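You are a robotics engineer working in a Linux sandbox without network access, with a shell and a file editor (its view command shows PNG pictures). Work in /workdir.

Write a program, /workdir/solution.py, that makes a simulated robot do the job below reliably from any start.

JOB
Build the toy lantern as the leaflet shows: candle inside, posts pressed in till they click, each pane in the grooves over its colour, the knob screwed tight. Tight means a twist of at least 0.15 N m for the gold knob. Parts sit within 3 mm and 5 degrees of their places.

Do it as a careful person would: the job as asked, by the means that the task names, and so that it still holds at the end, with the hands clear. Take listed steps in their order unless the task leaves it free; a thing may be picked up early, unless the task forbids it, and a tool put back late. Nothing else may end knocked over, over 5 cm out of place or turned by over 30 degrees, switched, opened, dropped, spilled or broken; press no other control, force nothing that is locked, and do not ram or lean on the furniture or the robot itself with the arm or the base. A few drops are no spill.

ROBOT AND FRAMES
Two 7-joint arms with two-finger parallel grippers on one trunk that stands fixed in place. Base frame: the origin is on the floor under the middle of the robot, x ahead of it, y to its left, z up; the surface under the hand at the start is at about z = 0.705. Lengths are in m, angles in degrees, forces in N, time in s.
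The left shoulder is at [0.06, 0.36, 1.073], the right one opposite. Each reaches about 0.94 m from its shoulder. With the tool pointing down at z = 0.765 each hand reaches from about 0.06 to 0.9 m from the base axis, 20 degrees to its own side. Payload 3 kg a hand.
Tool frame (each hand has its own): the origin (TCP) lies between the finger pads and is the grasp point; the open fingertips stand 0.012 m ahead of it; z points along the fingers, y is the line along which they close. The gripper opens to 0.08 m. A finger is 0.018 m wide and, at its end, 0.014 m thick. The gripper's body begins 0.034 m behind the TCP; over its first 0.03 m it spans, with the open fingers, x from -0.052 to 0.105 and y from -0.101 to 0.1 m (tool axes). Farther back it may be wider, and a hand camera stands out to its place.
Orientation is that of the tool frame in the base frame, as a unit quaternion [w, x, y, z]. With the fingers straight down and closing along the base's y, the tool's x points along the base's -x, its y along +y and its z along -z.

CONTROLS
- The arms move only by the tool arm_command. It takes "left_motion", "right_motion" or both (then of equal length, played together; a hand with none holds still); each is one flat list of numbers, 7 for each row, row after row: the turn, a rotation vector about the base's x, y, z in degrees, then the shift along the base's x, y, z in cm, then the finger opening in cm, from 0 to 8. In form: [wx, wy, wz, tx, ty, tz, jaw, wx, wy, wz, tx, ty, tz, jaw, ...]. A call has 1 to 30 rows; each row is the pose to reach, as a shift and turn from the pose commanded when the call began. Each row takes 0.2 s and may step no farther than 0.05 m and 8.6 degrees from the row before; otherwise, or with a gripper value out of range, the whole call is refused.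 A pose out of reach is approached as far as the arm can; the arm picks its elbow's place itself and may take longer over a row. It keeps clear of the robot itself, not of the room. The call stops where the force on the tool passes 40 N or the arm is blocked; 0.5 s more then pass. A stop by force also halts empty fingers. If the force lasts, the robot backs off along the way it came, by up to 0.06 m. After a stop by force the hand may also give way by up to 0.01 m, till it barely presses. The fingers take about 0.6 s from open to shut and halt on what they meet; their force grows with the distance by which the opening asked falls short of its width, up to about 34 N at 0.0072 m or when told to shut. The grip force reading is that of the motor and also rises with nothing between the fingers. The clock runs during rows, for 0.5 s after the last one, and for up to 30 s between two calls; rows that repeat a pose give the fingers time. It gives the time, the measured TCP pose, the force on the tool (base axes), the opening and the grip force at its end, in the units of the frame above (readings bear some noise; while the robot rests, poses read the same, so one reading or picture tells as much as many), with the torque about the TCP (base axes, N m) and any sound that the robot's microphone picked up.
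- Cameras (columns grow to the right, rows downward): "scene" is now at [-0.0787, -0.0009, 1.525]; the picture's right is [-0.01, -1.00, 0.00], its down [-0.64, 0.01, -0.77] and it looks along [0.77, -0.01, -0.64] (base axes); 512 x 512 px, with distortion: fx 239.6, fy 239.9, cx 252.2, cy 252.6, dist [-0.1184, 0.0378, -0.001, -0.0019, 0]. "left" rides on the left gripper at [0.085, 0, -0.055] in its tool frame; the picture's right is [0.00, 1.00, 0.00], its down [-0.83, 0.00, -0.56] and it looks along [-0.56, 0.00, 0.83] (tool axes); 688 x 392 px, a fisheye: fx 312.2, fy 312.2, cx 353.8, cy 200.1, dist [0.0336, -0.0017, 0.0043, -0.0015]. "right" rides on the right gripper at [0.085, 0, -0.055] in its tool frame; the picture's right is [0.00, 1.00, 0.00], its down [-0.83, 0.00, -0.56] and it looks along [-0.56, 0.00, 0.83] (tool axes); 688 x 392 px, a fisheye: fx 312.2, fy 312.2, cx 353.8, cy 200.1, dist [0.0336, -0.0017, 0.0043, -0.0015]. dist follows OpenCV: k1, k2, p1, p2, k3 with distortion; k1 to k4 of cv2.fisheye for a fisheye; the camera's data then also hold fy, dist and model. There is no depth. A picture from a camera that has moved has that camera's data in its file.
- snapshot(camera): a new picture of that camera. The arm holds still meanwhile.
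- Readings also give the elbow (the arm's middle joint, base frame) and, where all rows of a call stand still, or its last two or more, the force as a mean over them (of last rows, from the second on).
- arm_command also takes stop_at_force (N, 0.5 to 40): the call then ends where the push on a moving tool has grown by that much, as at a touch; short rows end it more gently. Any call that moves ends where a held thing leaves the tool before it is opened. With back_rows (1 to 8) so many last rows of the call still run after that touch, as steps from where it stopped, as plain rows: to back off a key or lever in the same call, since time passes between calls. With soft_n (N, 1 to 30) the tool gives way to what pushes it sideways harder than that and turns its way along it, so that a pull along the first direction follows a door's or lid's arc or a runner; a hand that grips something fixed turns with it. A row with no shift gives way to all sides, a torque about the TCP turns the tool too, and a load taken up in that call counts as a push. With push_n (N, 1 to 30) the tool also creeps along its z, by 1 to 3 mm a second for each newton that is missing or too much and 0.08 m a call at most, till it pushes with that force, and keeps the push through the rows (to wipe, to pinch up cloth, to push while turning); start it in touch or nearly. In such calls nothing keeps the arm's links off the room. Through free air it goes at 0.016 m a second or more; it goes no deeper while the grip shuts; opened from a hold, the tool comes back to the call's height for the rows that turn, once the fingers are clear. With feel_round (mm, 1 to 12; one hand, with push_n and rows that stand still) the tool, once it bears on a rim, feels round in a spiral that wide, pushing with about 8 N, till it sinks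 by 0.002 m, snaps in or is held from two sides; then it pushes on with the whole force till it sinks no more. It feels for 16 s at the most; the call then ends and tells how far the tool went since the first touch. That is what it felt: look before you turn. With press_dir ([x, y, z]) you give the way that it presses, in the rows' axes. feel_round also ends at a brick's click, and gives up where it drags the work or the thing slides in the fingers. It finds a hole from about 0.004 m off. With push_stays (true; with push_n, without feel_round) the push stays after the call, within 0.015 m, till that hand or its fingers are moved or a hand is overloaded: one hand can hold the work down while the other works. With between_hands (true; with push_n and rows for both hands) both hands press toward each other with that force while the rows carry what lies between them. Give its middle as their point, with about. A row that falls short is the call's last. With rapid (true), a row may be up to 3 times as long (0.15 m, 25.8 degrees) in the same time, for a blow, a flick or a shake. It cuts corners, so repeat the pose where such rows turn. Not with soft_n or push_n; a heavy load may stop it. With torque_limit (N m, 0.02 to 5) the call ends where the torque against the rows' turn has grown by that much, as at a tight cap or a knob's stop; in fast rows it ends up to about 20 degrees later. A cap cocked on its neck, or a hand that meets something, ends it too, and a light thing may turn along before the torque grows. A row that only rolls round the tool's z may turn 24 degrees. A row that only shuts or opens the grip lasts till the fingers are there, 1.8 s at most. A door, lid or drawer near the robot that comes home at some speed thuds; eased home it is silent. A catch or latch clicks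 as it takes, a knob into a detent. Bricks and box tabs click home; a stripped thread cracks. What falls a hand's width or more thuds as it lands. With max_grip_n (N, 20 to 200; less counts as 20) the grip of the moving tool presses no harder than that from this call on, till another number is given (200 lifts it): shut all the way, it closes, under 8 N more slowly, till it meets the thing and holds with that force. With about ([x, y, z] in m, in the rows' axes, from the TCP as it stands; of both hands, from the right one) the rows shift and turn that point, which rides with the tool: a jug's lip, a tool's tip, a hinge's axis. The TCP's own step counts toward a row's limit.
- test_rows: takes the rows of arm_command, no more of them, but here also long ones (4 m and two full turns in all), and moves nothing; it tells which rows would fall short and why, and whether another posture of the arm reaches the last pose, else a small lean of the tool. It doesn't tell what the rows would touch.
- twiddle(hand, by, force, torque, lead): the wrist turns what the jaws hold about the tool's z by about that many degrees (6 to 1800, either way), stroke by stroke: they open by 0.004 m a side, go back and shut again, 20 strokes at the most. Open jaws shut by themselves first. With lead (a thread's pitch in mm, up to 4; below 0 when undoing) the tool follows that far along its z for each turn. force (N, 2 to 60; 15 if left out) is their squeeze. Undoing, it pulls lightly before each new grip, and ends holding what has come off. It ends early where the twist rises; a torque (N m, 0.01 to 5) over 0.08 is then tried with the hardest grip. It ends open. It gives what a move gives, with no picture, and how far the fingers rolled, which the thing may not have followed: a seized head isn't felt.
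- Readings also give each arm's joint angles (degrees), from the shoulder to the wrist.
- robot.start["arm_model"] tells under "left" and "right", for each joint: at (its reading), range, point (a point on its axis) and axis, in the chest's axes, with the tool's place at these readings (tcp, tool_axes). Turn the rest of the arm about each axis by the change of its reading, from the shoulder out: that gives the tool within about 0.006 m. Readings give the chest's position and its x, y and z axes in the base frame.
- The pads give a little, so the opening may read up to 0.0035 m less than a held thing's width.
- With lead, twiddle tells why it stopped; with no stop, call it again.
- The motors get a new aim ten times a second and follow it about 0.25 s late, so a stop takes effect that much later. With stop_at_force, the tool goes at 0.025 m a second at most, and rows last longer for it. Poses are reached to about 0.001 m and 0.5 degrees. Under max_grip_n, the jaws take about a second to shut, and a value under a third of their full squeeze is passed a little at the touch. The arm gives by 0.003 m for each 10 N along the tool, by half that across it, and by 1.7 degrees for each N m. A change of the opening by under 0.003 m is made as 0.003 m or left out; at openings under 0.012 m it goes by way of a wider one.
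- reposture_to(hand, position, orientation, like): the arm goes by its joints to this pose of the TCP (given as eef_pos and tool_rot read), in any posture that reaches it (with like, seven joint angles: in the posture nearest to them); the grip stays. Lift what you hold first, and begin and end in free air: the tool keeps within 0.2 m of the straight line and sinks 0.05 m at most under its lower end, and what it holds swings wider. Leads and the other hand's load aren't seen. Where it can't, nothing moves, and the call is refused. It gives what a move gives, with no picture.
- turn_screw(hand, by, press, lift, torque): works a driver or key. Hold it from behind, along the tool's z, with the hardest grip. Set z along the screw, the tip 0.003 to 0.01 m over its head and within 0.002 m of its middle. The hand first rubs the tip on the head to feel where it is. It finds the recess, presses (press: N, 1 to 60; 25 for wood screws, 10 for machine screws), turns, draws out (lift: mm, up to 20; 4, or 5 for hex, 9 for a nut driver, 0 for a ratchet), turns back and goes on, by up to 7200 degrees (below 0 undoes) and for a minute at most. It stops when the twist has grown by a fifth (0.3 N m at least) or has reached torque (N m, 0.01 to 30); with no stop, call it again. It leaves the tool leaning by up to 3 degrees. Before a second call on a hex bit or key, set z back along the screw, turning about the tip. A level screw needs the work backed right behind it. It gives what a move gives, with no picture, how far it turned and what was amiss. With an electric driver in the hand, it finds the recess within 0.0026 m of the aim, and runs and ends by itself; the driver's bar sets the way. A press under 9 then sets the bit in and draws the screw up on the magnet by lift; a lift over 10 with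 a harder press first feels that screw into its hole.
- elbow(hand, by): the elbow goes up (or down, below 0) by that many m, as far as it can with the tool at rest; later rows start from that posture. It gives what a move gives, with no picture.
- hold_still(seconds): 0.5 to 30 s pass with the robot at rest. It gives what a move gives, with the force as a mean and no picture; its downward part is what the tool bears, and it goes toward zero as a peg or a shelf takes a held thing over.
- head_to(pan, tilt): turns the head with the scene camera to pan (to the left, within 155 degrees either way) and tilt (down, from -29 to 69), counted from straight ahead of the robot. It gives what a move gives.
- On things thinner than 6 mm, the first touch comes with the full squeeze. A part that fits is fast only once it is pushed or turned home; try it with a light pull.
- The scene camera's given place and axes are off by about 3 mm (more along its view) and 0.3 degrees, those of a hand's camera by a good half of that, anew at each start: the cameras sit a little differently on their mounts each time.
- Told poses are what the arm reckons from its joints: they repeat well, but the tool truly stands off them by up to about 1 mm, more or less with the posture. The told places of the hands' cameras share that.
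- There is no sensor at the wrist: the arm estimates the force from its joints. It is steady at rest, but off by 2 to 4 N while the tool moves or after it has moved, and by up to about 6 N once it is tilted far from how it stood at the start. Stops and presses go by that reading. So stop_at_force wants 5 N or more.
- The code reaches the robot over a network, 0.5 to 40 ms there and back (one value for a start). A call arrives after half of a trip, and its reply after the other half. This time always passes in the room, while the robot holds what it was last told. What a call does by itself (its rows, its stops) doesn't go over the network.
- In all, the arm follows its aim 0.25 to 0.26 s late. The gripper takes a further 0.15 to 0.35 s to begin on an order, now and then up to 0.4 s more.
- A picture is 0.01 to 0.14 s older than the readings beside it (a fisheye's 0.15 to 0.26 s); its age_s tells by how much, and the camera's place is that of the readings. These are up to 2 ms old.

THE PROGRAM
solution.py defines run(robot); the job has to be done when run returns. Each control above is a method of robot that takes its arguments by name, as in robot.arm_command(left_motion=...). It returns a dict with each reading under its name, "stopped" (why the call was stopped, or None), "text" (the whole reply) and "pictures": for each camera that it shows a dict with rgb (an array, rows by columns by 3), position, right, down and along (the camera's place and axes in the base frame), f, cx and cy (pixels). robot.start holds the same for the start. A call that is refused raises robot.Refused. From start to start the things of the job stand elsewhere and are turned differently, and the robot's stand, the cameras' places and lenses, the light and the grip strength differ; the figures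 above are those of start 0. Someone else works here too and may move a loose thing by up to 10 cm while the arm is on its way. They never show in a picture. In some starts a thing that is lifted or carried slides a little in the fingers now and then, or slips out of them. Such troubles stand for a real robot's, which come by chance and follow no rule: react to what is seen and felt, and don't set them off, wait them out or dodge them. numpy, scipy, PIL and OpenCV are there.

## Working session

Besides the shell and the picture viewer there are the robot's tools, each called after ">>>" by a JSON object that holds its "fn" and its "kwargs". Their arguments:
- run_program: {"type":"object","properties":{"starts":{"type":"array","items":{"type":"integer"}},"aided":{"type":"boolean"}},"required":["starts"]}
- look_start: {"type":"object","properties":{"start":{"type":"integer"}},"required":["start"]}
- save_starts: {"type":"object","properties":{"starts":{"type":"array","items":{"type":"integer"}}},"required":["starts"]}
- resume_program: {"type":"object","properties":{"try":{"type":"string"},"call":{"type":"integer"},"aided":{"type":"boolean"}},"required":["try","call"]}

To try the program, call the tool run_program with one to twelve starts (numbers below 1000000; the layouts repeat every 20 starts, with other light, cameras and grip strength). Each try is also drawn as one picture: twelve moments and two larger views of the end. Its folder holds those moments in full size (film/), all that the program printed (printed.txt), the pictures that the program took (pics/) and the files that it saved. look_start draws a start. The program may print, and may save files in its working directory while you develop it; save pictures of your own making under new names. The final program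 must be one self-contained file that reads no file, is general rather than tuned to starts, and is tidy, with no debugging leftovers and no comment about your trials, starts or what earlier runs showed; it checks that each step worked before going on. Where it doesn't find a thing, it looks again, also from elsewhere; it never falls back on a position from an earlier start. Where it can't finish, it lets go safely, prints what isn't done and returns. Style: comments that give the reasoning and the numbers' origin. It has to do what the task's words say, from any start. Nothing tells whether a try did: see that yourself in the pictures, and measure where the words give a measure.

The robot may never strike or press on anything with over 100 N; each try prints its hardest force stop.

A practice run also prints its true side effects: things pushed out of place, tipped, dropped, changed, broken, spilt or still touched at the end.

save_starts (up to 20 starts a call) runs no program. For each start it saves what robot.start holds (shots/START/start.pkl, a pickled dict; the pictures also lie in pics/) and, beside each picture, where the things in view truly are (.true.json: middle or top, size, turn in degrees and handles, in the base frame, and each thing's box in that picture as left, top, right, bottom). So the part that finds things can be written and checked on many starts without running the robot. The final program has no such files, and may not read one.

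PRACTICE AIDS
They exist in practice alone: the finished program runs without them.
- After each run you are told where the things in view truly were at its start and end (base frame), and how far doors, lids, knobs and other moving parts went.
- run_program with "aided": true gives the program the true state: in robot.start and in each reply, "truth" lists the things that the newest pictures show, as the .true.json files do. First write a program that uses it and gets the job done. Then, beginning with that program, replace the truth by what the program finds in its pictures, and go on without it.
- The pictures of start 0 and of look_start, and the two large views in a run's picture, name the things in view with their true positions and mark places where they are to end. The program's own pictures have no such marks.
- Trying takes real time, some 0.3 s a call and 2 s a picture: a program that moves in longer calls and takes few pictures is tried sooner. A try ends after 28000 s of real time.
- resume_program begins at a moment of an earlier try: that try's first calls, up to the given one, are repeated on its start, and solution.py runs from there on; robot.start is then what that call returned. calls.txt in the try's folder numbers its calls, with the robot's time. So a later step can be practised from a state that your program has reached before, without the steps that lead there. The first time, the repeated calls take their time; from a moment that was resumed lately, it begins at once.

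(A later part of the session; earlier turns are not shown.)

```bash
cd /workdir && cat src/a_geom.py src/b_parts.py
```

```text
import contextlib
import functools
import itertools

import cv2
import numpy as np
from scipy.spatial import ConvexHull
from scipy.spatial.transform import Rotation

MM = 0.001
UP = np.array([0.0, 0.0, 1.0])
DOWN = np.diag([-1.0, 1.0, -1.0])  # the tool's axes with the fingers down, closing along y
TABLE_Z = 0.705
WOOD = (0.13, 0.36)  # log ratios red/green and green/blue of table and trays, against the gripper's grey
CAMERA_IN_TOOL = np.array([0.085, 0.0, -0.055])


# ---------------------------------------------------------------- poses (4 x 4 matrices)

def turn(x=0.0, y=0.0, z=0.0):
    """Rotation matrix of a rotation vector given in degrees."""
    return cv2.Rodrigues(np.radians([x, y, z]).astype(float))[0]


def turn_of(rotation):
    """Rotation vector, in degrees, of a rotation matrix."""
    return Rotation.from_matrix(rotation).as_rotvec(degrees=True)


def pose(position=(0, 0, 0), rotation=np.eye(3)):
    matrix = np.eye(4)
    matrix[:3, :3] = rotation
    matrix[:3, 3] = position
    return matrix


def nudge(six):
    """Pose of three shifts (m) and three turns (degrees)."""
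    return pose(six[:3], turn(*six[3:]))


def inverse(matrix):
    return pose(-matrix[:3, :3].T @ matrix[:3, 3], matrix[:3, :3].T)


def carry(matrix, points):
    return np.asarray(points, float) @ matrix[:3, :3].T + matrix[:3, 3]


def shifted(matrix, shift):
    """The pose moved along the base's axes."""
    return pose(matrix[:3, 3] + shift, matrix[:3, :3])


def yaw_of(matrix):
    return np.degrees(np.arctan2(matrix[1, 0], matrix[0, 0]))


def tilt_of(matrix):
    return np.degrees(np.arccos(np.clip(matrix[2, 2], -1, 1)))


def apart(one, other):
    """The distance between two poses, seen from above."""
    return np.linalg.norm((one - other)[:2, 3])


def alike(one, other, distance, degrees=np.inf):
    change = inverse(one) @ other
    return np.linalg.norm(change[:3, 3]) < distance and np.linalg.norm(turn_of(change[:3, :3])) < degrees


def wrap(angle, period=360.0):
    return (angle + period / 2) % period - period / 2


def unit(vector):
    vector = np.asarray(vector, float)
    return vector / (np.linalg.norm(vector, axis=-1, keepdims=True) + 1e-12)


# ---------------------------------------------------------------- shapes

class Piece:
    """A convex piece of one colour, from its corner points in mm."""

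    def __init__(self, colour, points):
        self.colour = colour
        self.points = np.asarray(points, float) * MM
        self.faces = np.unique(ConvexHull(self.points).equations.round(9), axis=0)

    def distance(self, points):
        """How far points lie outside the piece (below 0: inside); too short off its corners."""
        return (points @ self.faces[:, :3].T + self.faces[:, 3]).max(axis=-1)

    def blocks(self, eye, points, margin, beyond):
        """Which sight lines from eye to points pass through the piece, grown by margin.

        With beyond, a hit behind the point counts too."""
        normals = self.faces[:, :3]
        slack = margin - self.faces[:, 3] - normals @ eye
        rate = (points - eye) @ normals.T
        reach = slack / np.where(np.abs(rate) < 1e-12, 1e-12, rate)
        enter = np.where(rate < 0, reach, 0).max(axis=1)
        leave = np.where(rate >= 0, reach, np.inf).min(axis=1)
        return (enter < leave) & (beyond | (enter < 1))


def box(colour, xs, ys, zs):
    return Piece(colour, [(x, y, z) for x in xs for y in ys for z in zs])


def lathe(colour, *rings):
    """A round piece through the given (radius, height) rings."""
    angles = np.linspace(0, 2 * np.pi, 32, endpoint=False)
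    return Piece(colour, [(r * np.cos(a), r * np.sin(a), z) for r, z in rings for a in angles])


def fingers(opening):
    """The gripper's body, drawn generously, and both fingers in the tool frame, as things that hide the view."""
    pieces = [box("hand", (-52, 45), (-101, 101), (-64, -34))]
    for side in (-1, 1):
        y = opening / MM / 2
        pieces.append(box("hand", (-10, 10), (side * (y - 1), side * (y + 15)), (-12, 12.5)))
        pieces.append(Piece("hand", [(x, side * (y + dy), z) for x in (-12, 12) for dy, z in
                                     ((5, -8), (16, -2), (22, -36), (48, -36), (42, -20))]))
    return pieces


# ---------------------------------------------------------------- pictures

def ramp(value, low, high):
    return np.clip((value - low) / (high - low), 0, 1)


class View:
    """One picture of a hand's camera, with the lens and the camera's told place."""

    def __init__(self, picture, opening, mount):
        axes = np.array([picture["right"], picture["down"], picture["along"]], float).T
        self.told = pose(picture["position"], Rotation.from_matrix(axes).as_matrix())
        self.focal = np.array([picture["f"], picture["fy"]], float)
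        self.centre = np.array([picture["cx"], picture["cy"]], float)
        self.lens = np.array(picture["dist"], float)
        self.set_mount(mount)
        self.tool = self.told @ inverse(TOLD_MOUNT)
        self.hand = [(piece, self.tool) for piece in fingers(opening)]
        # The gripper's grey body fills the two lower corners of every picture: dividing by it
        # takes out exposure and colour cast.
        rgb = picture["rgb"].astype(np.float32) + 2
        grey = np.median(np.concatenate([rgb[-14:-2, 30:70], rgb[-14:-2, -58:-28]], 1), (0, 1))
        self.rgb = cv2.GaussianBlur(rgb / grey.astype(np.float32), (0, 0), 0.6)
        self.rgb *= self.tint()
        self.masks = {}

    def tint(self):
        """The factors that give the table's wood its usual colour: a window's light may fall on it
        and not on the gripper."""
        steps = np.linspace(-0.25, 0.25, 41)
        points = np.dstack(np.meshgrid(self.eye[0] + steps, self.eye[1] + steps, [TABLE_Z])).reshape(-1, 3)
        pixels = self.project(points)
        logs = np.log(sample(self.rgb, pixels[None])[0][self.within(pixels) & ~self.hidden(points, ())])
        off = -np.diff(logs, axis=1) - WOOD
        off = off[(np.linalg.norm(off, axis=1) < 0.3) & (logs.max(axis=1) > -1.1)]
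        red, blue = np.median(off, axis=0) if len(off) > 50 else (0, 0)
        return np.exp([-red, 0, blue]).astype(np.float32)

    def set_mount(self, mount):
        self.camera = self.told @ nudge(mount)
        self.eye = self.camera[:3, 3]

    def mask(self, colour):
        """How much (0 to 1) each pixel is of this colour.

        The limits, in log ratios, run halfway between the wood and each paint."""
        if colour not in self.masks:
            logs = np.log(cv2.GaussianBlur(self.rgb, (0, 0), 0.7))
            rg, gb = logs[..., 0] - logs[..., 1], logs[..., 1] - logs[..., 2]
            light = logs.max(axis=2)
            lit = ramp(light, -1.7, -1.3)
            if colour == "red":
                mask = ramp(rg - 0.6 * gb, 0.12, 0.32) * lit
            elif colour == "yellow":
                mask = ramp(gb, 0.58, 0.78) * ramp(rg, -0.15, 0) * ramp(rg, 0.75, 0.55) * lit
            elif colour == "green":
                mask = ramp(rg, -0.2, -0.45) * ramp(gb, 0.15, 0.35) * lit
            elif colour == "white":
                mask = ramp(gb + rg, 0.40, 0.27) * ramp(gb, -0.3, -0.15) * ramp(light, -1, -0.7)
            elif colour == "black":  # darker than all round it: shaded wood is as dark as a post's glossy side
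                around = cv2.morphologyEx(light, cv2.MORPH_CLOSE, np.ones((61, 61)))
                mask = ramp(around - light, 0.2, 1.1) * ramp(np.hypot(rg, gb), 1.0, 0.75)
            else:  # a pane: red and yellow, the one printed on the other
                mask = np.maximum(self.mask("red"), ramp(gb + rg, 0.85, 1.05) * ramp(rg, -0.15, 0) * lit)
            self.masks[colour] = mask.astype(np.float32)
        return self.masks[colour]

    def project(self, points, camera=None):
        """Pixels of base-frame points (cv2.fisheye's model)."""
        camera = self.camera if camera is None else camera
        local = (np.asarray(points, float) - camera[:3, 3]) @ camera[:3, :3]
        radius = np.hypot(local[..., 0], local[..., 1]) + 1e-12
        angle = np.minimum(np.arctan2(radius, local[..., 2]), 1.5)
        bent = angle * np.polyval([*self.lens[::-1], 1], angle ** 2)
        return local[..., :2] * (bent / radius)[..., None] * self.focal + self.centre

    def within(self, pixels, border=4):
        """Which pixels lie in the picture and inside the lens's dark rim (1.08 f from the middle)."""
        height, width = self.rgb.shape[:2]
        inside = (pixels > border).all(-1) & (pixels < np.array([width, height]) - 1 - border).all(-1)
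        return inside & (np.linalg.norm((pixels - self.centre) / self.focal, axis=-1) < 1.08)

    def hidden(self, points, others, colour=None):
        """Which points are hidden by the hand or other pieces, or lie before their own colour."""
        result = np.zeros(len(points), bool)
        for piece, place in [*self.hand, *others]:
            back = inverse(place)
            same = piece.colour == colour
            result |= piece.blocks(carry(back, self.eye), carry(back, points), 0.5 * MM, same)
        return result


def sample(image, pixels):
    pixels = pixels.astype(np.float32)
    return cv2.remap(image, pixels[..., 0], pixels[..., 1], cv2.INTER_LINEAR,
                     borderMode=cv2.BORDER_REPLICATE)


# The hand cameras look 34.17 degrees (0.5617 : 0.8273) off the tool's z, toward the fingers.
TOLD_MOUNT = pose(CAMERA_IN_TOOL, turn(y=-34.17) @ turn(z=90))


# ---------------------------------------------------------------- fitting shapes to pictures

def outline(view, piece, place, spacing=3.0):
    """Points on the piece's outline (own frame), their pixels and outward directions."""
    world = carry(place, piece.points)
    sight = unit(world - view.eye)
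    ahead = unit(sight.mean(axis=0))
    across = unit(np.cross(ahead, view.camera[:3, 1]))
    flat = sight @ np.array([across, np.cross(ahead, across)]).T / np.maximum(sight @ ahead, 0.05)[:, None]
    ring = cv2.convexHull((flat * 1000).astype(np.float32), returnPoints=False)[:, 0]
    ring = np.append(ring, ring[0])
    along = np.append(0, np.cumsum(np.linalg.norm(np.diff(sight[ring], axis=0), axis=1)))
    stops = np.linspace(0, along[-1], int(np.clip(along[-1] * view.focal[0] / spacing, 12, 150)), endpoint=False)
    edge = np.searchsorted(along, stops, side="right") - 1
    share = ((stops - along[edge]) / np.diff(along)[edge])[:, None]
    start, end = piece.points[ring[edge]], piece.points[ring[edge + 1]]
    points = start + share * (end - start)
    pixels = view.project(carry(place, points))
    tangent = unit(view.project(carry(place, points + 0.01 * (end - start))) - pixels)
    normal = tangent[:, ::-1] * [1, -1]
    inward = view.project(carry(place, points + 0.01 * (piece.points.mean(axis=0) - points))) - pixels
    normal *= -np.sign((normal * inward).sum(axis=1))[:, None]
    return points, pixels, normal


def match_edges(view, shape, place, reach, others):
    """For each visible outline point, the nearby pixel where its colour really ends."""
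    found = []
    steps = np.arange(-reach - 3.5, reach + 3.6, 0.5)
    for piece in shape:
        if piece.colour is None:
            continue
        points, pixels, normal = outline(view, piece, place)
        rest = [(other, place) for other in shape if other is not piece]
        keep = view.within(pixels) & ~view.hidden(carry(place, points), [*rest, *others], piece.colour)
        if not keep.any():
            continue
        points, pixels, normal = points[keep], pixels[keep], normal[keep]
        line = pixels[:, None] + steps[:, None] * normal[:, None]
        side = (normal[:, ::-1] * [1, -1])[:, None]
        colours = sum(sample(view.rgb, line + k * side) for k in (-1, 0, 1)) / 3
        inside = sample(view.mask(piece.colour), line)
        slope = np.linalg.norm(colours[:, 2:] - colours[:, :-2], axis=2)[:, 5:-5]
        own = np.maximum(inside[:, 1:-13], inside[:, 4:-10])
        beyond = np.minimum(inside[:, 10:-4], inside[:, 13:-1])
        peak = (slope[:, 1:-1] >= slope[:, :-2]) & (slope[:, 1:-1] > slope[:, 2:])
        change = np.maximum(own - beyond, 0)
        merit = peak * change * slope[:, 1:-1] * np.exp(-0.7 * (steps[7:-7] / reach) ** 2)
        rows, best = np.arange(len(points)), merit.argmax(axis=1)
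        before, top, after = (slope[rows, best + k] for k in range(3))
        fine = np.clip(0.5 * (before - after) / np.minimum(before - 2 * top + after, -1e-9), -1, 1)
        offset = steps[7:-7][best] + 0.5 * fine
        good = (merit[rows, best] > 0) & (change[rows, best] > 0.3)
        found.append(np.column_stack([points, pixels + offset[:, None] * normal, normal, good]))
    return np.concatenate(found) if found else np.zeros((0, 8))


def misses(view, edges, place, camera=None):
    """Distances in pixels, across the outline, from the model's points to the edges found."""
    return ((view.project(carry(place, edges[:, :3]), camera) - edges[:, 3:5]) * edges[:, 5:7]).sum(axis=1)


def robust_solve(residuals, x, spread, scale):
    """Gauss-Newton with Cauchy weights; spread is each unknown's expected size (0 fixes it).

    Neighbouring edge points err together, so each counts as if it were 1 px uncertain."""
    free = np.flatnonzero(spread)
    x = x.copy()
    for _ in range(4):
        now = residuals(x)
        slopes = np.column_stack([(residuals(x + 1e-3 * spread * (np.arange(len(x)) == k)) - now) * 1e3
                                  for k in free])
        weighted = slopes.T / (1 + (now / scale) ** 2)
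        x[free] -= spread[free] * np.linalg.solve(weighted @ slopes + np.eye(len(free)),
                                                  weighted @ now + x[free] / spread[free])
    return x


def fit(shape, guess, views, spread, reaches=(12, 6, 3, 2), others=()):
    """Refine a pose on the pictures' edges. Returns it with the share of the outline that fits.

    spread: how far the guess may be off along (mm) and about (degrees) the part's own axes."""
    spread = np.array(spread, float) * [MM, MM, MM, 1, 1, 1]
    x = np.zeros(6)
    for reach in reaches:
        every = [match_edges(view, shape, guess @ nudge(x), reach, others) for view in views]
        edges = [each[each[:, 7] > 0] for each in every]
        if sum(map(len, edges)) < 8:
            return guess, 0.0

        def residuals(six):
            place = guess @ nudge(six)
            return np.concatenate([misses(view, each, place) for view, each in zip(views, edges)])

        x = robust_solve(residuals, x, spread, reach / 4)
    return guess @ nudge(x), (np.abs(residuals(x)) < 1.2).sum() / sum(map(len, every))


# ---------------------------------------------------------------- searching

GRID = 4 * MM  # three to four pixels in the pictures taken from survey height
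TABLE_CELLS = np.arange(0.20, 0.86, GRID), np.arange(-0.66, 0.70, GRID)


def sighted(view):
    """The pixels that show the room, not the gripper or the lens's rim."""
    height, width = view.rgb.shape[:2]
    free = view.within(np.dstack(np.meshgrid(np.arange(width), np.arange(height))), 1).astype(np.float32)
    for piece, place in view.hand:
        cv2.fillPoly(free, [outline(view, piece, place)[1].round().astype(np.int32)], 0)
    return free


def cast(views, colour, heights):
    """How much of this colour the views show, in the mean, in each cell over the table at these heights."""
    cells = np.dstack(np.meshgrid(*TABLE_CELLS, [0.0], indexing="ij")).reshape(*map(len, TABLE_CELLS), 3)
    total, seen = np.zeros((2, *cells.shape[:2], len(heights)), np.float32)
    for view in views:
        clear = sighted(view)
        for level, height in enumerate(heights):
            pixels = view.project(cells + height * UP)
            weight = sample(clear, pixels)
            total[..., level] += weight * sample(view.mask(colour), pixels)
            seen[..., level] += weight
    return total / np.maximum(seen, 1)


def candidates(shape, views, height, rotations, count):
    """The poses at this height that look most like the shape, best first.

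    The views' colours are cast onto level slices through the shape; a pose scores by how much
    more of the right colour lies inside the shape than in a band round it."""
    steps = np.arange(-24, 25) * GRID  # wide enough for the square roof's corners
    stencil = np.dstack(np.meshgrid(steps, steps, [0.0], indexing="ij")).reshape(49, 49, 3)
    scores = np.zeros((len(rotations), *map(len, TABLE_CELLS)), np.float32)
    colours = {piece.colour for piece in shape} - {None}
    for colour in colours:
        pieces = [piece for piece in shape if piece.colour == colour]
        tall = np.concatenate([piece.points for piece in pieces]) @ rotations[0][2]
        levels = np.linspace(tall.min(), tall.max(), int(np.clip(np.ptp(tall) / (6 * MM), 1, 5)) + 2)[1:-1]
        slices = np.moveaxis(cast(views, colour, height + levels), 2, 0)
        for score, rotation in zip(scores, rotations):
            gap = np.array([np.min([piece.distance((stencil + level * UP) @ rotation) for piece in pieces], axis=0)
                            for level in levels])
            inside, band = gap < 1.5 * MM, (gap > 4 * MM) & (gap < 12 * MM)
            for picture, kernel in zip(slices, inside / inside.sum() - band / band.sum()):
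                score += cv2.filter2D(picture, -1, kernel / len(colours), borderType=cv2.BORDER_CONSTANT)
    best, which = scores.max(axis=0), scores.argmax(axis=0)
    peaks = np.argwhere((best == cv2.dilate(best, np.ones((11, 11)))) & (best > 0.08))
    peaks = sorted(map(tuple, peaks), key=lambda peak: -best[peak])[:count]
    return [pose([TABLE_CELLS[0][i], TABLE_CELLS[1][j], height], rotations[which[i, j]]) for i, j in peaks]


def tumbled(piece, views, earlier, known, count):
    """Like candidates, for a block at any tilt and up to 0.14 m over the table.

    Only colour counts that the earlier views didn't show and that isn't one of the known pieces.
    Of 2000 random turns one lies within about 8 degrees of the block's."""
    margin = 24  # cells, enough for half a pane's diagonal and its band
    now, before = (cast(each, piece.colour, TABLE_Z + GRID * np.arange(35)) ** 2 for each in (views, earlier))
    volume = np.pad(np.maximum(now - before, 0), margin)
    seeds = 2 * np.argwhere(cv2.blur(volume, (5, 5))[::2, ::2, ::2] > 0.15)
    centres = np.array([TABLE_CELLS[0][0], TABLE_CELLS[1][0], TABLE_Z]) + (seeds - margin) * GRID
    middle, half = piece.points.mean(axis=0), np.ptp(piece.points, axis=0) / 2
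    random = np.random.default_rng(0)
    points = random.uniform(-1, 1, (4000, 3)) * (half + 12 * MM)
    points = points[(np.abs(points) > half - 10 * MM).sum(axis=1) > 1]  # near the edges: a print covers the middle
    gap = piece.distance(points + middle)
    points = np.concatenate([points[gap < 0][:50], points[gap > 6 * MM][:70]])
    weights = np.repeat([1 / 50, -1 / 70], [50, 70]).astype(np.float32)
    strides = np.array(volume.strides) // volume.itemsize
    rotations = Rotation.from_quat(random.normal(size=(2000, 4))).as_matrix()
    scores = np.array([volume.take((seeds @ strides)[:, None] + (points @ each.T / GRID).round().astype(int) @ strides)
                       @ weights for each in rotations])
    best, which, places = scores.max(axis=0), scores.argmax(axis=0), []
    for other, place in known:
        best[other.distance(carry(inverse(place), centres)) < 3 * MM] = 0
    while len(places) < count and best.max(initial=0) > 0.08:
        seed = best.argmax()
        places.append(pose(centres[seed], rotations[which[seed]]) @ pose(-middle))
        best[np.linalg.norm(centres - centres[seed], axis=1) < 15 * MM] = 0
    return places


# ---------------------------------------------------------------- the parts
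# Sizes in mm, measured in calibrated close-up pictures. Each part's origin is the middle of the
# face that it stands on (the base's: of its top face), with z up.

TRAY_Z = TABLE_Z + 5 * MM
BASE_Z = TABLE_Z + 24 * MM
RACK_Z = TABLE_Z + 21 * MM
CORNERS = [(-1, -1), (1, -1), (1, 1), (-1, 1)]


class Kind:
    """A kind of part and how it is handled. Lengths are given in mm.

    period: the turn about z after which it looks the same (0: round); floors: heights that it may
    stand at; grasp: the TCP's height over its origin; width: between the shut fingers; lean: how far
    the tool can lean against it without touching it elsewhere; entry: its height over its seat at
    which it meets its hole, groove or rod; short: how far over its seat it is let go."""

    def __init__(self, name, shape, period=0, floors=(TABLE_Z, TRAY_Z), grasp=0, width=0, lean=60, entry=0, short=0):
        self.name, self.shape, self.period, self.floors, self.lean = name, shape, period, floors, lean
        self.grasp, self.width, self.entry, self.short = grasp * MM, width * MM, entry * MM, short * MM
        self.points = np.concatenate([piece.points for piece in shape])
        self.top = self.points[:, 2].max()
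        self.middle = pose(shape[0].points[:, 2].max() / 2 * UP)
        self.twins = (self,)  # the kinds of the same shape

    def cloud(self):
        """Points throughout its first piece."""
        piece = self.shape[0]
        points = np.random.default_rng(0).uniform(piece.points.min(axis=0), piece.points.max(axis=0), (1000, 3))
        return points[piece.distance(points) < 0]


BASE = Kind("base", [piece for s in (-1, 1) for piece in (box("red", (-30, 30), (s * 31, s * 53), (0, 0.01)),
                                                          box("yellow", (s * 31, s * 53), (-30, 30), (0, 0.01)))]
            + [box(None, (-60, 60), (-60, 60), (-24, -3)), lathe(None, (22.5, 0), (22.5, 6))],
            period=180, floors=(BASE_Z,))
CANDLE = Kind("candle", [lathe("white", (18, 0), (18, 28.5), (16.7, 29.7)),
                         lathe("yellow", (2.5, 30), (4.6, 35), (0.5, 48))], grasp=22, width=35.5, entry=6)
POST = Kind("post", [box("black", (-8.8, 8.8), (-8.8, 8.8), (0.2, 99.8)), lathe(None, (3.5, 100), (3.5, 108)),
                     box(None, (-4.5, 4.5), (-4.5, 4.5), (-12, 0))],
            period=90, floors=(RACK_Z,), grasp=82, width=18, lean=45, entry=12)
RED_PANE, YELLOW_PANE = (Kind(colour + " pane", [box("pane", (-36.5, 36.5), (-2, 2), (0, 98))], period=180,
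                              floors=(TRAY_Z,), grasp=80, width=4, lean=30, entry=100)
                         for colour in ("red", "yellow"))
ROOF = Kind("square roof", [Piece("red", [(a * r, b * r, z) for a, b in CORNERS for r, z in ((62, 0), (62, 10), (15, 30))]),
                            lathe("red", (15, 30), (15, 42)), lathe(None, (4, 42), (4, 97))],
            period=90, grasp=70, width=8, lean=30, entry=8)
# The rod's tip would meet the gripper before the bead is home: it slides the last 8 mm by itself.
BEAD = Kind("bead", [lathe("green", (12, 0), (14, 2), (14, 14), (12, 16))], grasp=16, width=27, entry=55, short=8)
ROUND_ROOF = Kind("round roof", [lathe("red", (38, 3), (12, 18)), lathe("red", (12, 18), (12, 28))],
                  grasp=32, width=23, lean=45, entry=39)
KNOB = Kind("knob", [lathe("yellow", (13.1, 0.5), (14, 4), (14, 14), (11.2, 19), (7.5, 21.5), (3, 23))],
            grasp=14, width=27.5, entry=11)
PANES = RED_PANE.twins = YELLOW_PANE.twins = (RED_PANE, YELLOW_PANE)


def seat(x, y, z, yaw=0):
    return pose(np.array([x, y, z]) * MM, turn(z=yaw))


# The leaflet's steps in its order, each with the part's place on the base. The base's red fields
# lie at its y = 42 and -42 mm, the yellow ones at its x.
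STEPS = [(CANDLE, seat(0, 0, 0)),
         *[(POST, seat(42 * a, 42 * b, 0)) for a, b in CORNERS],
         (RED_PANE, seat(0, 42, 0)), (RED_PANE, seat(0, -42, 0)),
         (YELLOW_PANE, seat(42, 0, 0, 90)), (YELLOW_PANE, seat(-42, 0, 0, 90)),
         (ROOF, seat(0, 0, 100)), (BEAD, seat(0, 0, 142)), (ROUND_ROOF, seat(0, 0, 158)), (KNOB, seat(0, 0, 186))]


def tray(middle):
    """The rim of a tray (300 x 270 mm, 17 mm high) round this middle."""
    x, y = middle
    return [box(None, (x + s * 130, x + s * 135), (y - 150, y + 150), (0, 17)) for s in (-1, 1)] + \
           [box(None, (x - 135, x + 135), (y + s * 145, y + s * 150), (0, 17)) for s in (-1, 1)]


# Each tray with its rack, from the middle of the row of parts that stands in it.
POST_TRAY = tray((-60, 0)) + [box(None, (-20, 20), (-118, 118), (0, 20))]
PANE_TRAY = tray((0, -80)) + [box(None, (x - 8, x + 8), (-32, 32), (0, 23)) for x in (-90, -30, 30, 90)]
# The leaflet, 420 mm wide, leans back on its stand by 28 degrees; from the middle of its lower edge.
LEAFLET = [Piece("white", [(x + 0.53 * z, y, z) for x in (0, 2) for y in (-210, 210) for z in (0, 265)])]


def moved(shape, place):
    """The shape's pieces, set at this pose."""
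    return [Piece(piece.colour, carry(place, piece.points) / MM) for piece in shape]


def placed(shape, place):
    return [(piece, place) for piece in shape]
```

```bash
cd /workdir && sed -n 262,330p src/e_job.py; cat dev/hooks.py; cat dev/vis.py; ls runs/046_start535 | head -30; ls runs/046_start535/pics | wc -l
```

```text
    def grip(self, hand, grasp):
        """Sink onto the part under the hand and shut the fingers. False if they miss it."""
        tool, start = grasp.tool(), hand.now[2, 3]
        hand.go(drawn(tool, start - 5 * MM), rest=1)
        # With little to take hold of, the fingers go on till they touch the table or a rim.
        hand.sink(drawn(tool, tool[2, 3] - 5 * MM * (grasp.by_edges or grasp.shallow)), 8, rest=1)
        if hand.now[2, 3] < tool[2, 3] + 3 * MM:
            hand.set_jaw(0)
        if hand.jaw > 0 or abs(hand.width - grasp.width) > 3 * MM:
            hand.set_jaw(grasp.opening)
            hand.go(drawn(hand.now, start), step=0.01)
            hand.avoid(tool, 0.01)
            return False
        # The pads centre the part between them and turn its flats their way.
        held = inverse(hand.now) @ grasp.part.place
        nominal = inverse(tool) @ grasp.part.place
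        swing = turn_of(held[:3, :3] @ nominal[:3, :3].T)[1]
        slide = (held @ inverse(nominal))[:3, 3] * [1, 0, 1]
        hand.holds, hand.grip = grasp, pose(slide, turn(y=swing)) @ nominal
        return True

    def hand_on(self, giver, place):
        """Hold a toppled part upright before the robot, and take it from above with the other hand.

        Returns that hand, or None if it didn't get the part."""
        kind, toppled = giver.holds.kind, giver.holds.part
        if giver.grip[0, 2] > 0:  # a pane's end that is nearer the camera becomes its foot
            giver.grip, toppled.place = upended(kind, giver.grip), upended(kind, toppled.place)
        level = pose([0.55, 0, 0], giver.grip[:3, :3].T)  # both arms reach there with room at their joints
        level = pose(level[:3, 3], turn(z=-110 * giver.side - giver.yaw(level)) @ level[:3, :3])
        with contextlib.suppress(FellShort):
            self.travel(giver, at_height(level, self.cruise(giver, level)))
            part = Part(kind, giver.now @ giver.grip)
            taker, grasp = self.choose_grasp([part], place)
            if not grasp:
                return None
            taker.jaw = grasp.opening
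            over = at_height(grasp.tool(), part.heights().max() + 32 * MM)
            aside = pose(over[:3, 3] + 30 * MM * UP, turn(z=-30 * taker.side * (kind in PANES)) @ over[:3, :3])
            self.park(taker, height=aside[2, 3])
            views = self.pictures(taker, [aside, over])
            # The giver's pads hold it square, but it may have swung or slid between them.
            closing = np.abs(giver.grip[1, :3])
            part.place, share = fit(kind.shape, part.place, views, (*(3 - 2 * closing), *(0.3 + 2.7 * closing)),
                                    others=placed(fingers(giver.width), giver.now))
            if len(views) == 2 and share > 0.4 and self.grip(taker, grasp):
                opening, giver.holds = giver.holds.opening, None
                giver.set_jaw(opening)
                giver.go(giver.now @ pose(-0.08 * UP), step=0.02)
                spot = (toppled.place @ kind.middle)[:2, 3]  # free now, should it have to be put back
                part.place = pose([*spot, TABLE_Z - kind.points[:, 2].min()], part.place[:3, :3])
                return taker
            taker.rise(0.06)
        return None

    def put_back(self, hand):
        """Set the part down where it was taken, so that it stands straight again."""
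        part = hand.holds.part
        print(f"The {part.kind.name} is put back.")
        self.travel(hand, shifted(part.place @ inverse(hand.grip), (SLIDE + 20 * MM) * UP))
        if part.kind is POST and part.upright():  # its hole in the rack has to be found like a socket
            self.see_grip(hand, hand.look())
            self.enter(hand, part.place @ inverse(hand.grip))
        hand.sink(shifted(part.place @ inverse(hand.grip), -2 * MM * UP), 8)
        self.let_go(hand)
        self.scene.loose.append(part)

    def let_go(self, hand):
        """Open in two steps, so as not to flick the part, and draw the fingers off it."""


# ======== dev hooks
import time as _time, json as _json, sys as _sys
_log = open('log.txt', 'w')
_state = {'pic': 0, 'calls': -2, 'quiet': 0}
def LOG(*a):
    _log.write(' '.join(str(x) for x in a) + '\n'); _log.flush()
np.set_printoptions(suppress=True, linewidth=200)
def p6(T):
    R = T[:3, :3] if T[2, 2] > -0.5 else T[:3, :3] @ DOWN
    if abs(T[2, 1]) > .8: R = T[:3, :3] @ turn(x=-90)
    return '[' + ' '.join(f'{x:.1f}' for x in np.r_[T[:3, 3]*1000, turn_of(R @ turn(z=-yaw_of(R)))[:2], yaw_of(R)]) + ']'
_take_in = Hand.take_in
_known = ('t:', 'left_', 'right_', 'left joints', 'right joints', 'chest', 'head pan', 'stop')
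_last = {}
_TN = {'candle': 'toy candle', 'post': 'lantern post', 'red pane': 'red picture pane', 'yellow pane': 'yellow picture pane', 'square roof': 'square lantern roof', 'bead': 'green lantern bead', 'round roof': 'round lantern roof', 'knob': 'gold knob'}
def _take(self, reply):
    try:
        return _take_in(self, reply)
    finally:
        if reply is not _last.get(self.name):
            _last[self.name] = reply
            _state['calls'] += 1
            extra = [l for l in reply['text'].split('\n') if l and not l.startswith(_known)]
            tr = ''
            if self.holds and 'truth' in reply:
                c = [o for o in reply['truth'] if o['name'] == _TN[self.holds.kind.name]]
                if c:
                    o = min(c, key=lambda o: np.linalg.norm(np.array(o['centre']) - self.now[:3, 3]))
                    tr = f"T{np.round(carry(inverse(self.now), o['centre'])*1000).astype(int).tolist()} tilt {o['tilt']}"
            LOG(f"    c{_state['calls']} t{reply['t']:.0f}", self.name[0], p6(self.now), 'F', *reply[self.name+'_ft_force'], 'Tz', reply[self.name+'_torque'][2], 'w', round(self.width*1000, 1), (reply['stopped'] or '').split('; the comm')[0].replace('the force on the tool changed by as much as was asked','TOUCH').replace('stopped in ',''), extra or '', tr, 'G', reply[self.name+'_grip_force'], 'E', round(reply[self.name+'_elbow'][2]*100), 'J', *[round(x) for x in reply[self.name+'_joint angles']])
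            if 'truth' in reply:
                with open('truth.txt', 'a') as f: f.write(_json.dumps([_state['calls'], [(o['name'], o.get('centre'), o.get('yaw'), o.get('tilt')) for o in reply['truth']]]) + '\n')
Hand.take_in = _take
_reaches = Hand.reaches
def _rc(self, *t):
    test = self.robot.test_rows; box_ = []
    class R:
        Refused = self.robot.Refused
        def test_rows(_, **k): box_.append(test(**k)); return box_[0]
    robot, self.robot = self.robot, R()
    try: r = _reaches(self, *t)
    finally: self.robot = robot
    _state['calls'] += TESTS_COUNT
    if not r: LOG('   NOREACH', self.name, p6(t[-1]), box_[0]['text'][:230])
    return r
TESTS_COUNT = 1
Hand.reaches = _rc
_rp = Hand.reposture
def _rp2(self, t): LOG('   REPOSTURE', self.name); return _rp(self, t)
Hand.reposture = _rp2
_look = Hand.look
def _lk(self):
    v = _look(self); _state['pic'] += 1; _state['calls'] += 1; v.number = _state['pic']
    with open('views.txt', 'a') as f: f.write(_json.dumps([v.number, self.name, self.width, list(self.mount), _state['calls']]) + '\n')
    return v
Hand.look = _lk
_fit = fit
def fit(shape, guess, views, spread, *a, **k):
    r = _fit(shape, guess, views, spread, *a, **k)
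    who = _sys._getframe(1).f_code.co_name
    if not _state['quiet'] and who not in ('calibrate', '<listcomp>', 'refine', 'best_of'):
        LOG('   fit', who, [getattr(v, 'number', 0) for v in views], p6(r[0]), 'd', p6(inverse(guess) @ r[0]), f'{r[1]:.2f}')
        with open('fits.txt', 'a') as f: f.write(_json.dumps([who, [getattr(v, 'number', 0) for v in views], guess.tolist(), r[0].tolist(), r[1]]) + '\n')
    return r
_refine = refine
def refine(kind, guess, views, *a, **k):
    r = _refine(kind, guess, views, *a, **k)
    if not _state['quiet']: LOG('   refine', kind.name, [v.number for v in views], p6(r[0]), 'd', p6(inverse(guess) @ r[0]), f'{r[1]:.2f}')
    return r
import pickle as _pickle, base64 as _b64
_KINDS = {k.name: k for k in (CANDLE, POST, RED_PANE, YELLOW_PANE, ROOF, BEAD, ROUND_ROOF, KNOB)}
def _dump(job, name):
    s = job.scene
    d = dict(base=s.base, built=[i for i, st in enumerate(STEPS) if not any(st[1] is t[1] for t in s.todo)], loose=[(p.kind.name, p.place) for p in s.loose], trays={k: v[0][1] for k, v in s.trays.items()}, leaflet=[p for _, p in s.leaflet],
             hands=[dict(mount=h.mount, jaw=h.jaw, holds=h.holds and (h.holds.kind.name, h.holds.part.place), grip=h.grip) for h in job.hands])
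    with open('states.txt', 'a') as f: f.write(f"{_state['calls']} {name} {_b64.b64encode(_pickle.dumps(d)).decode()}\n")
def _restore(job, text):
    d = _pickle.loads(_b64.b64decode(text)); s = job.scene
    s.first_views = [job.hands[0].look()]
    s.base = d['base']
    for i in (range(d['built']) if isinstance(d['built'], int) else d['built']): s.add(*STEPS[i])
    s.loose = [Part(_KINDS[n], p) for n, p in d['loose']]
    s.remember(s.first_views)
    s.trays = {k: placed((PANE_TRAY, POST_TRAY)[k], v) for k, v in d['trays'].items()}
    s.leaflet = [(LEAFLET[0], p) for p in d.get('leaflet', [])]
    for h, e in zip(job.hands, d['hands']):
        h.mount, h.jaw, h.holds, h.grip = e['mount'], e['jaw'], e['holds'] and Grasp(Part(_KINDS[e['holds'][0]], e['holds'][1]), 0, 0, _KINDS[e['holds'][0]].grasp), e['grip']
def _wrap(cls, name, quiet=False, after=None):
    f = getattr(cls, name)
    def g(self, *a, **k):
        LOG('>', name, *[getattr(x, 'name', None) or getattr(getattr(x, 'kind', None), 'name', '') for x in a])
        _state['quiet'] += quiet
        if name in ('build_in', 'aim', 'enter', 'screw'): _dump(self, name)
        try: r = f(self, *a, **k)
        finally: _state['quiet'] -= quiet
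        if isinstance(r, (bool, np.bool_, float, str)) or after or name == 'inspect': LOG('<', name, round(r*1000, 1) if isinstance(r, float) else r if isinstance(r, (bool, np.bool_, str)) else '', after(self) if after else '')
        return r
    setattr(cls, name, g)
_wrap(Scene, 'find_lantern', True, lambda s: p6(s.base) if s.base is not None else '')
_wrap(Scene, 'find_leaflet', True, lambda s: p6(s.leaflet[0][1]) if s.leaflet else 'NONE')
_wrap(Scene, 'find_parts', True, lambda s: ' '.join(p.kind.name + p6(p.place) + ('' if p.upright() else 'FALLEN') for p in s.loose) + f' trays {len(s.trays)}')
for _n in [n for n, v in vars(Job).items() if callable(v) and not n.startswith('_') and not isinstance(v, staticmethod) and n not in ('cruise', 'travel', 'fly', 'park', 'see_lantern', 'see_grip', 'tighten', 'pictures', 'choose_grasp', 'choose_seat', 'put_in', 'look_again', 'start_thread')]:
    _wrap(Job, _n)
_calibrate = calibrate
def calibrate(hand, *a):
    r = _calibrate(hand, *a); LOG('   calibrated', hand.name, p6(r[0]), round(r[1], 2), np.round(hand.mount * [1e3, 1e3, 1e3, 1, 1, 1], 2)); return r
import sys,glob,pickle,json,os
import numpy as np, cv2
from PIL import Image
G={}
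src=''.join(open(f).read() for f in sorted(glob.glob('/workdir/src/*.py')))
exec(compile(src,'src_all','exec'),globals())
def loadpic(f):
    if f.endswith('.pkl'): return list(pickle.load(open(f,'rb'))['pictures'].values())[0]
    p=json.load(open(f[:-4]+'.json')); p['rgb']=np.array(Image.open(f).convert('RGB')); return p
def overlay(view,things,scale=2,crop=True,gain=130,hand=False,pad=25,edges=False,size=None):
    im=np.clip(view.rgb**0.8*gain,0,255).astype(np.uint8)
    P=[]
    for shape,place in things+([([p for p,_ in view.hand[1:]],view.tool)] if hand else []):
        for pc in shape:
            pts,px,n=outline(view,pc,place,2.0)
            hid=view.hidden(carry(place,pts),[(o,place) for o in shape if o is not pc],pc.colour) if pc.colour!='hand' else np.zeros(len(px),bool)
            P.append((px,hid))
    allp=np.concatenate([p for p,h in P])
    x0,y0,x1,y1=0,0,im.shape[1],im.shape[0]
    if crop:
        x0,y0=np.maximum(allp.min(0)-pad,0).astype(int); x1,y1=np.minimum(allp.max(0)+pad,[x1,y1]).astype(int)
    if size: scale=size/max(x1-x0,y1-y0)
    im=cv2.resize(im[y0:y1,x0:x1],None,fx=scale,fy=scale,interpolation=cv2.INTER_CUBIC)
    for px,hid in P:
        for p,h in zip(px,hid):
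            q=((p-[x0,y0]+.5)*scale-.5)
            if abs(q).max()<5000: cv2.circle(im,(int(q[0]*16),int(q[1]*16)),14 if not h else 6,(0,255,255) if not h else (0,0,255),-1,cv2.LINE_AA,4)
    return im[::-1,::-1]
def save(f,ims,cols=2):
    h=max(i.shape[0] for i in ims); w=max(i.shape[1] for i in ims)
    o=np.zeros((h*((len(ims)+cols-1)//cols),w*cols,3),np.uint8)
    for n,i in enumerate(ims): o[h*(n//cols):h*(n//cols)+i.shape[0],w*(n%cols):w*(n%cols)+i.shape[1]]=i
    Image.fromarray(o).save(f)
def p6(T): return np.round(np.r_[T[:3,3]*1000,turn_of(T[:3,:3]@turn(z=-yaw_of(T)))[:2],yaw_of(T)],2)
np.set_printoptions(suppress=True,linewidth=200)
def runviews(run,nums=None):
    d=glob.glob(f'/workdir/runs/{run}*')[0] if not os.path.isdir(run) else run
    fs=[f for f in sorted(glob.glob(d+'/pics/*.png'),key=lambda f:int(os.path.basename(f).split('_')[0])) if not os.path.basename(f).startswith('000')]
    out={}
    for l,f in zip(open(d+'/views.txt'),fs):
        n,h,w,m=json.loads(l)[:4]
        if nums is None or n in nums: out[n]=View(loadpic(f),w,np.array(m))
    return out
calls.txt
film
film.png
fits.txt
log.txt
pics
printed.txt
solution.py
states.txt
truth.txt
views.txt
366
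```

```bash
cd /workdir && grep -n -E "^>|^<|REPOS|NOREACH" runs/046_start535/log.txt | cut -c1-260 | awk 'NR>120' | head -120
```

```text
330:> enter right 
335:< enter True 
336:> press_home right 
338:< press_home True 
339:> let_go right
343:> trace right red pane 
344:> inspect right red pane 
362:< inspect -0.5 
363:< trace -0.5 
364:> build_in yellow pane 
365:> fetch yellow pane 
366:> sight right yellow pane
375:< sight True 
376:> grip right yellow pane
380:< grip True 
381:> lift right 
383:> aim right 
386:> trace right yellow pane 
387:> survey 
396:> find_lantern 
397:< find_lantern True [504.5 -110.7 728.9 0.0 0.0 -34.8]
398:> find_parts 
399:< find_parts False yellow pane[519.5 -310.1 709.8 -0.0 2.6 90.2] red pane[541.3 -140.8 710.0 -0.4 -0.9 68.7] square roof[435.0 -453.4 706.5 0.0 0.0 -0.0] bead[373.6 369.1 705.0 0.0 0.0 0.0] round roof[570.7 -444.7 709.8 0.0 0.0 0.0] knob[408.1 185.0 709.9 
400:> fetch yellow pane 
401:> drag_clear yellow pane 
402:> sight right yellow pane
410:< sight True 
416:> survey 
425:> find_lantern 
426:< find_lantern True [504.5 -110.6 728.7 0.0 0.0 -34.8]
427:> find_parts 
428:< find_parts False yellow pane[522.5 -310.4 709.8 0.0 -5.2 90.4] red pane[541.7 -140.5 709.9 -0.2 -0.4 69.6] square roof[434.6 -453.8 706.5 0.0 0.0 0.1] bead[373.6 369.1 704.8 0.0 0.0 0.0] round roof[570.6 -444.8 709.7 0.0 0.0 0.0] knob[408.1 185.0 709.8 0
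429:> drag_clear yellow pane 
430:> sight right yellow pane
438:< sight True 
444:> survey 
454:> find_lantern 
455:< find_lantern True [504.2 -110.7 728.7 0.0 0.0 -34.9]
456:> find_parts 
457:< find_parts False yellow pane[519.8 -310.7 709.7 0.0 -3.6 90.3] square roof[435.5 -457.4 705.5 0.0 0.0 -0.5] bead[373.4 369.3 704.9 0.0 0.0 0.0] round roof[569.9 -444.6 709.8 0.0 0.0 0.0] knob[407.8 184.7 710.0 0.0 0.0 0.0] trays 2
458:> sight right yellow pane
467:< sight True 
468:> grip right yellow pane
472:< grip True 
473:> lift right 
475:> aim right 
482:> enter right 
486:< enter True 
487:> press_home right 
489:< press_home True 
490:> let_go right
494:> trace right yellow pane 
495:> inspect right yellow pane 
499:< inspect 0.1 
500:< trace 0.1 
501:> build_in yellow pane 
502:> fetch yellow pane 
503:> survey 
512:> find_lantern 
513:< find_lantern True [505.2 -111.5 728.9 0.0 0.0 -34.7]
514:> find_parts 
515:< find_parts False square roof[434.8 -452.5 709.9 0.0 0.0 0.1] bead[373.5 369.0 704.7 0.0 0.0 0.0] round roof[570.9 -444.7 709.8 0.0 0.0 0.0] knob[407.9 184.9 709.8 0.0 0.0 0.0] trays 2
516:> survey 
526:> find_lantern 
527:< find_lantern True [505.1 -111.5 728.8 0.0 0.0 -34.8]
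528:> find_parts 
529:< find_parts False square roof[435.6 -457.2 705.6 0.0 0.0 -0.2] bead[373.3 369.4 704.9 0.0 0.0 0.0] round roof[570.0 -444.8 709.9 0.0 0.0 0.0] knob[408.1 184.9 710.1 0.0 0.0 0.0] trays 2
530:> survey 
541:> find_lantern 
542:< find_lantern True [505.2 -111.3 728.8 0.0 0.0 -34.9]
543:> find_parts 
544:< find_parts False square roof[434.2 -454.1 706.7 0.0 0.0 -0.2] bead[373.6 369.4 705.0 0.0 0.0 0.0] round roof[570.5 -444.5 709.7 0.0 0.0 0.0] knob[408.1 185.3 710.0 0.0 0.0 0.0] trays 2
545:> survey 
555:> find_lantern 
556:< find_lantern True [505.4 -111.5 728.8 0.0 0.0 -34.7]
557:> find_parts 
558:< find_parts False square roof[434.8 -452.5 710.0 0.0 0.0 0.1] bead[373.4 369.1 704.8 0.0 0.0 0.0] round roof[570.8 -444.8 709.7 0.0 0.0 0.0] knob[408.2 185.0 709.8 0.0 0.0 0.0] trays 2
559:> survey 
569:> find_lantern 
570:< find_lantern True [505.0 -111.6 728.8 0.0 0.0 -34.8]
571:> find_parts 
572:< find_parts False square roof[435.5 -456.9 705.5 0.0 0.0 -0.5] bead[373.2 369.4 704.9 0.0 0.0 0.0] round roof[569.9 -444.8 709.7 0.0 0.0 0.0] knob[407.7 184.8 709.9 0.0 0.0 0.0] trays 2
573:> survey 
584:> find_lantern 
585:< find_lantern True [505.0 -111.4 728.8 0.0 0.0 -34.9]
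586:> find_parts 
587:< find_parts False square roof[434.4 -454.2 706.5 0.0 0.0 -0.3] bead[373.6 369.3 704.9 0.0 0.0 0.0] round roof[570.5 -444.5 709.7 0.0 0.0 0.0] knob[408.1 185.2 710.0 0.0 0.0 0.0] trays 2
588:> survey 
598:> find_lantern 
599:< find_lantern True [505.2 -111.6 728.8 0.0 0.0 -34.8]
600:> find_parts 
601:< find_parts False square roof[434.7 -452.7 709.7 0.0 0.0 -0.0] bead[373.6 369.0 704.7 0.0 0.0 0.0] round roof[571.0 -444.9 709.5 0.0 0.0 0.0] knob[407.9 184.7 709.9 0.0 0.0 0.0] trays 2
602:> survey 
612:> find_lantern 
613:< find_lantern True [505.1 -111.7 728.8 0.0 0.0 -34.8]
614:> find_parts 
615:< find_parts False square roof[435.6 -457.4 705.3 0.0 0.0 -0.7] bead[373.6 369.3 704.9 0.0 0.0 0.0] round roof[570.0 -444.9 709.8 0.0 0.0 0.0] knob[407.9 184.7 709.9 0.0 0.0 0.0] trays 2
616:> survey 
627:> find_lantern 
628:< find_lantern True [504.8 -111.5 728.9 0.0 0.0 -34.9]
629:> find_parts 
630:< find_parts False square roof[434.2 -452.4 710.0 0.0 0.0 0.0] bead[373.6 368.8 705.0 0.0 0.0 0.0] round roof[570.5 -444.7 709.6 0.0 0.0 0.0] knob[407.9 184.8 710.0 0.0 0.0 0.0] trays 2
631:> survey 
641:> find_lantern 
642:< find_lantern True [505.1 -111.6 728.7 0.0 0.0 -34.7]
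643:> find_parts 
644:< find_parts False square roof[434.8 -452.8 709.8 0.0 0.0 0.0] bead[373.7 368.7 704.9 0.0 0.0 0.0] round roof[570.7 -444.7 709.7 0.0 0.0 0.0] knob[408.1 184.6 709.9 0.0 0.0 0.0] trays 2
645:> survey 
655:> find_lantern 
656:< find_lantern True [505.0 -111.4 728.5 0.0 0.0 -34.8]
657:> find_parts 
658:< find_parts False square roof[434.5 -452.3 710.1 0.0 0.0 0.2] bead[373.5 369.4 705.0 0.0 0.0 0.0] round roof[569.8 -444.9 709.5 0.0 0.0 0.0] knob[407.8 184.8 710.0 0.0 0.0 0.0] trays 2
659:> survey 
670:> find_lantern 
671:< find_lantern True [504.8 -111.7 728.9 0.0 0.0 -34.9]
672:> find_parts 
673:< find_parts False square roof[434.5 -452.7 709.9 0.0 0.0 -0.1] bead[373.4 368.9 705.0 0.0 0.0 0.0] round roof[570.4 -444.5 709.7 0.0 0.0 0.0] knob[407.8 185.1 710.0 0.0 0.0 0.0] trays 2
674:> clear_away
```

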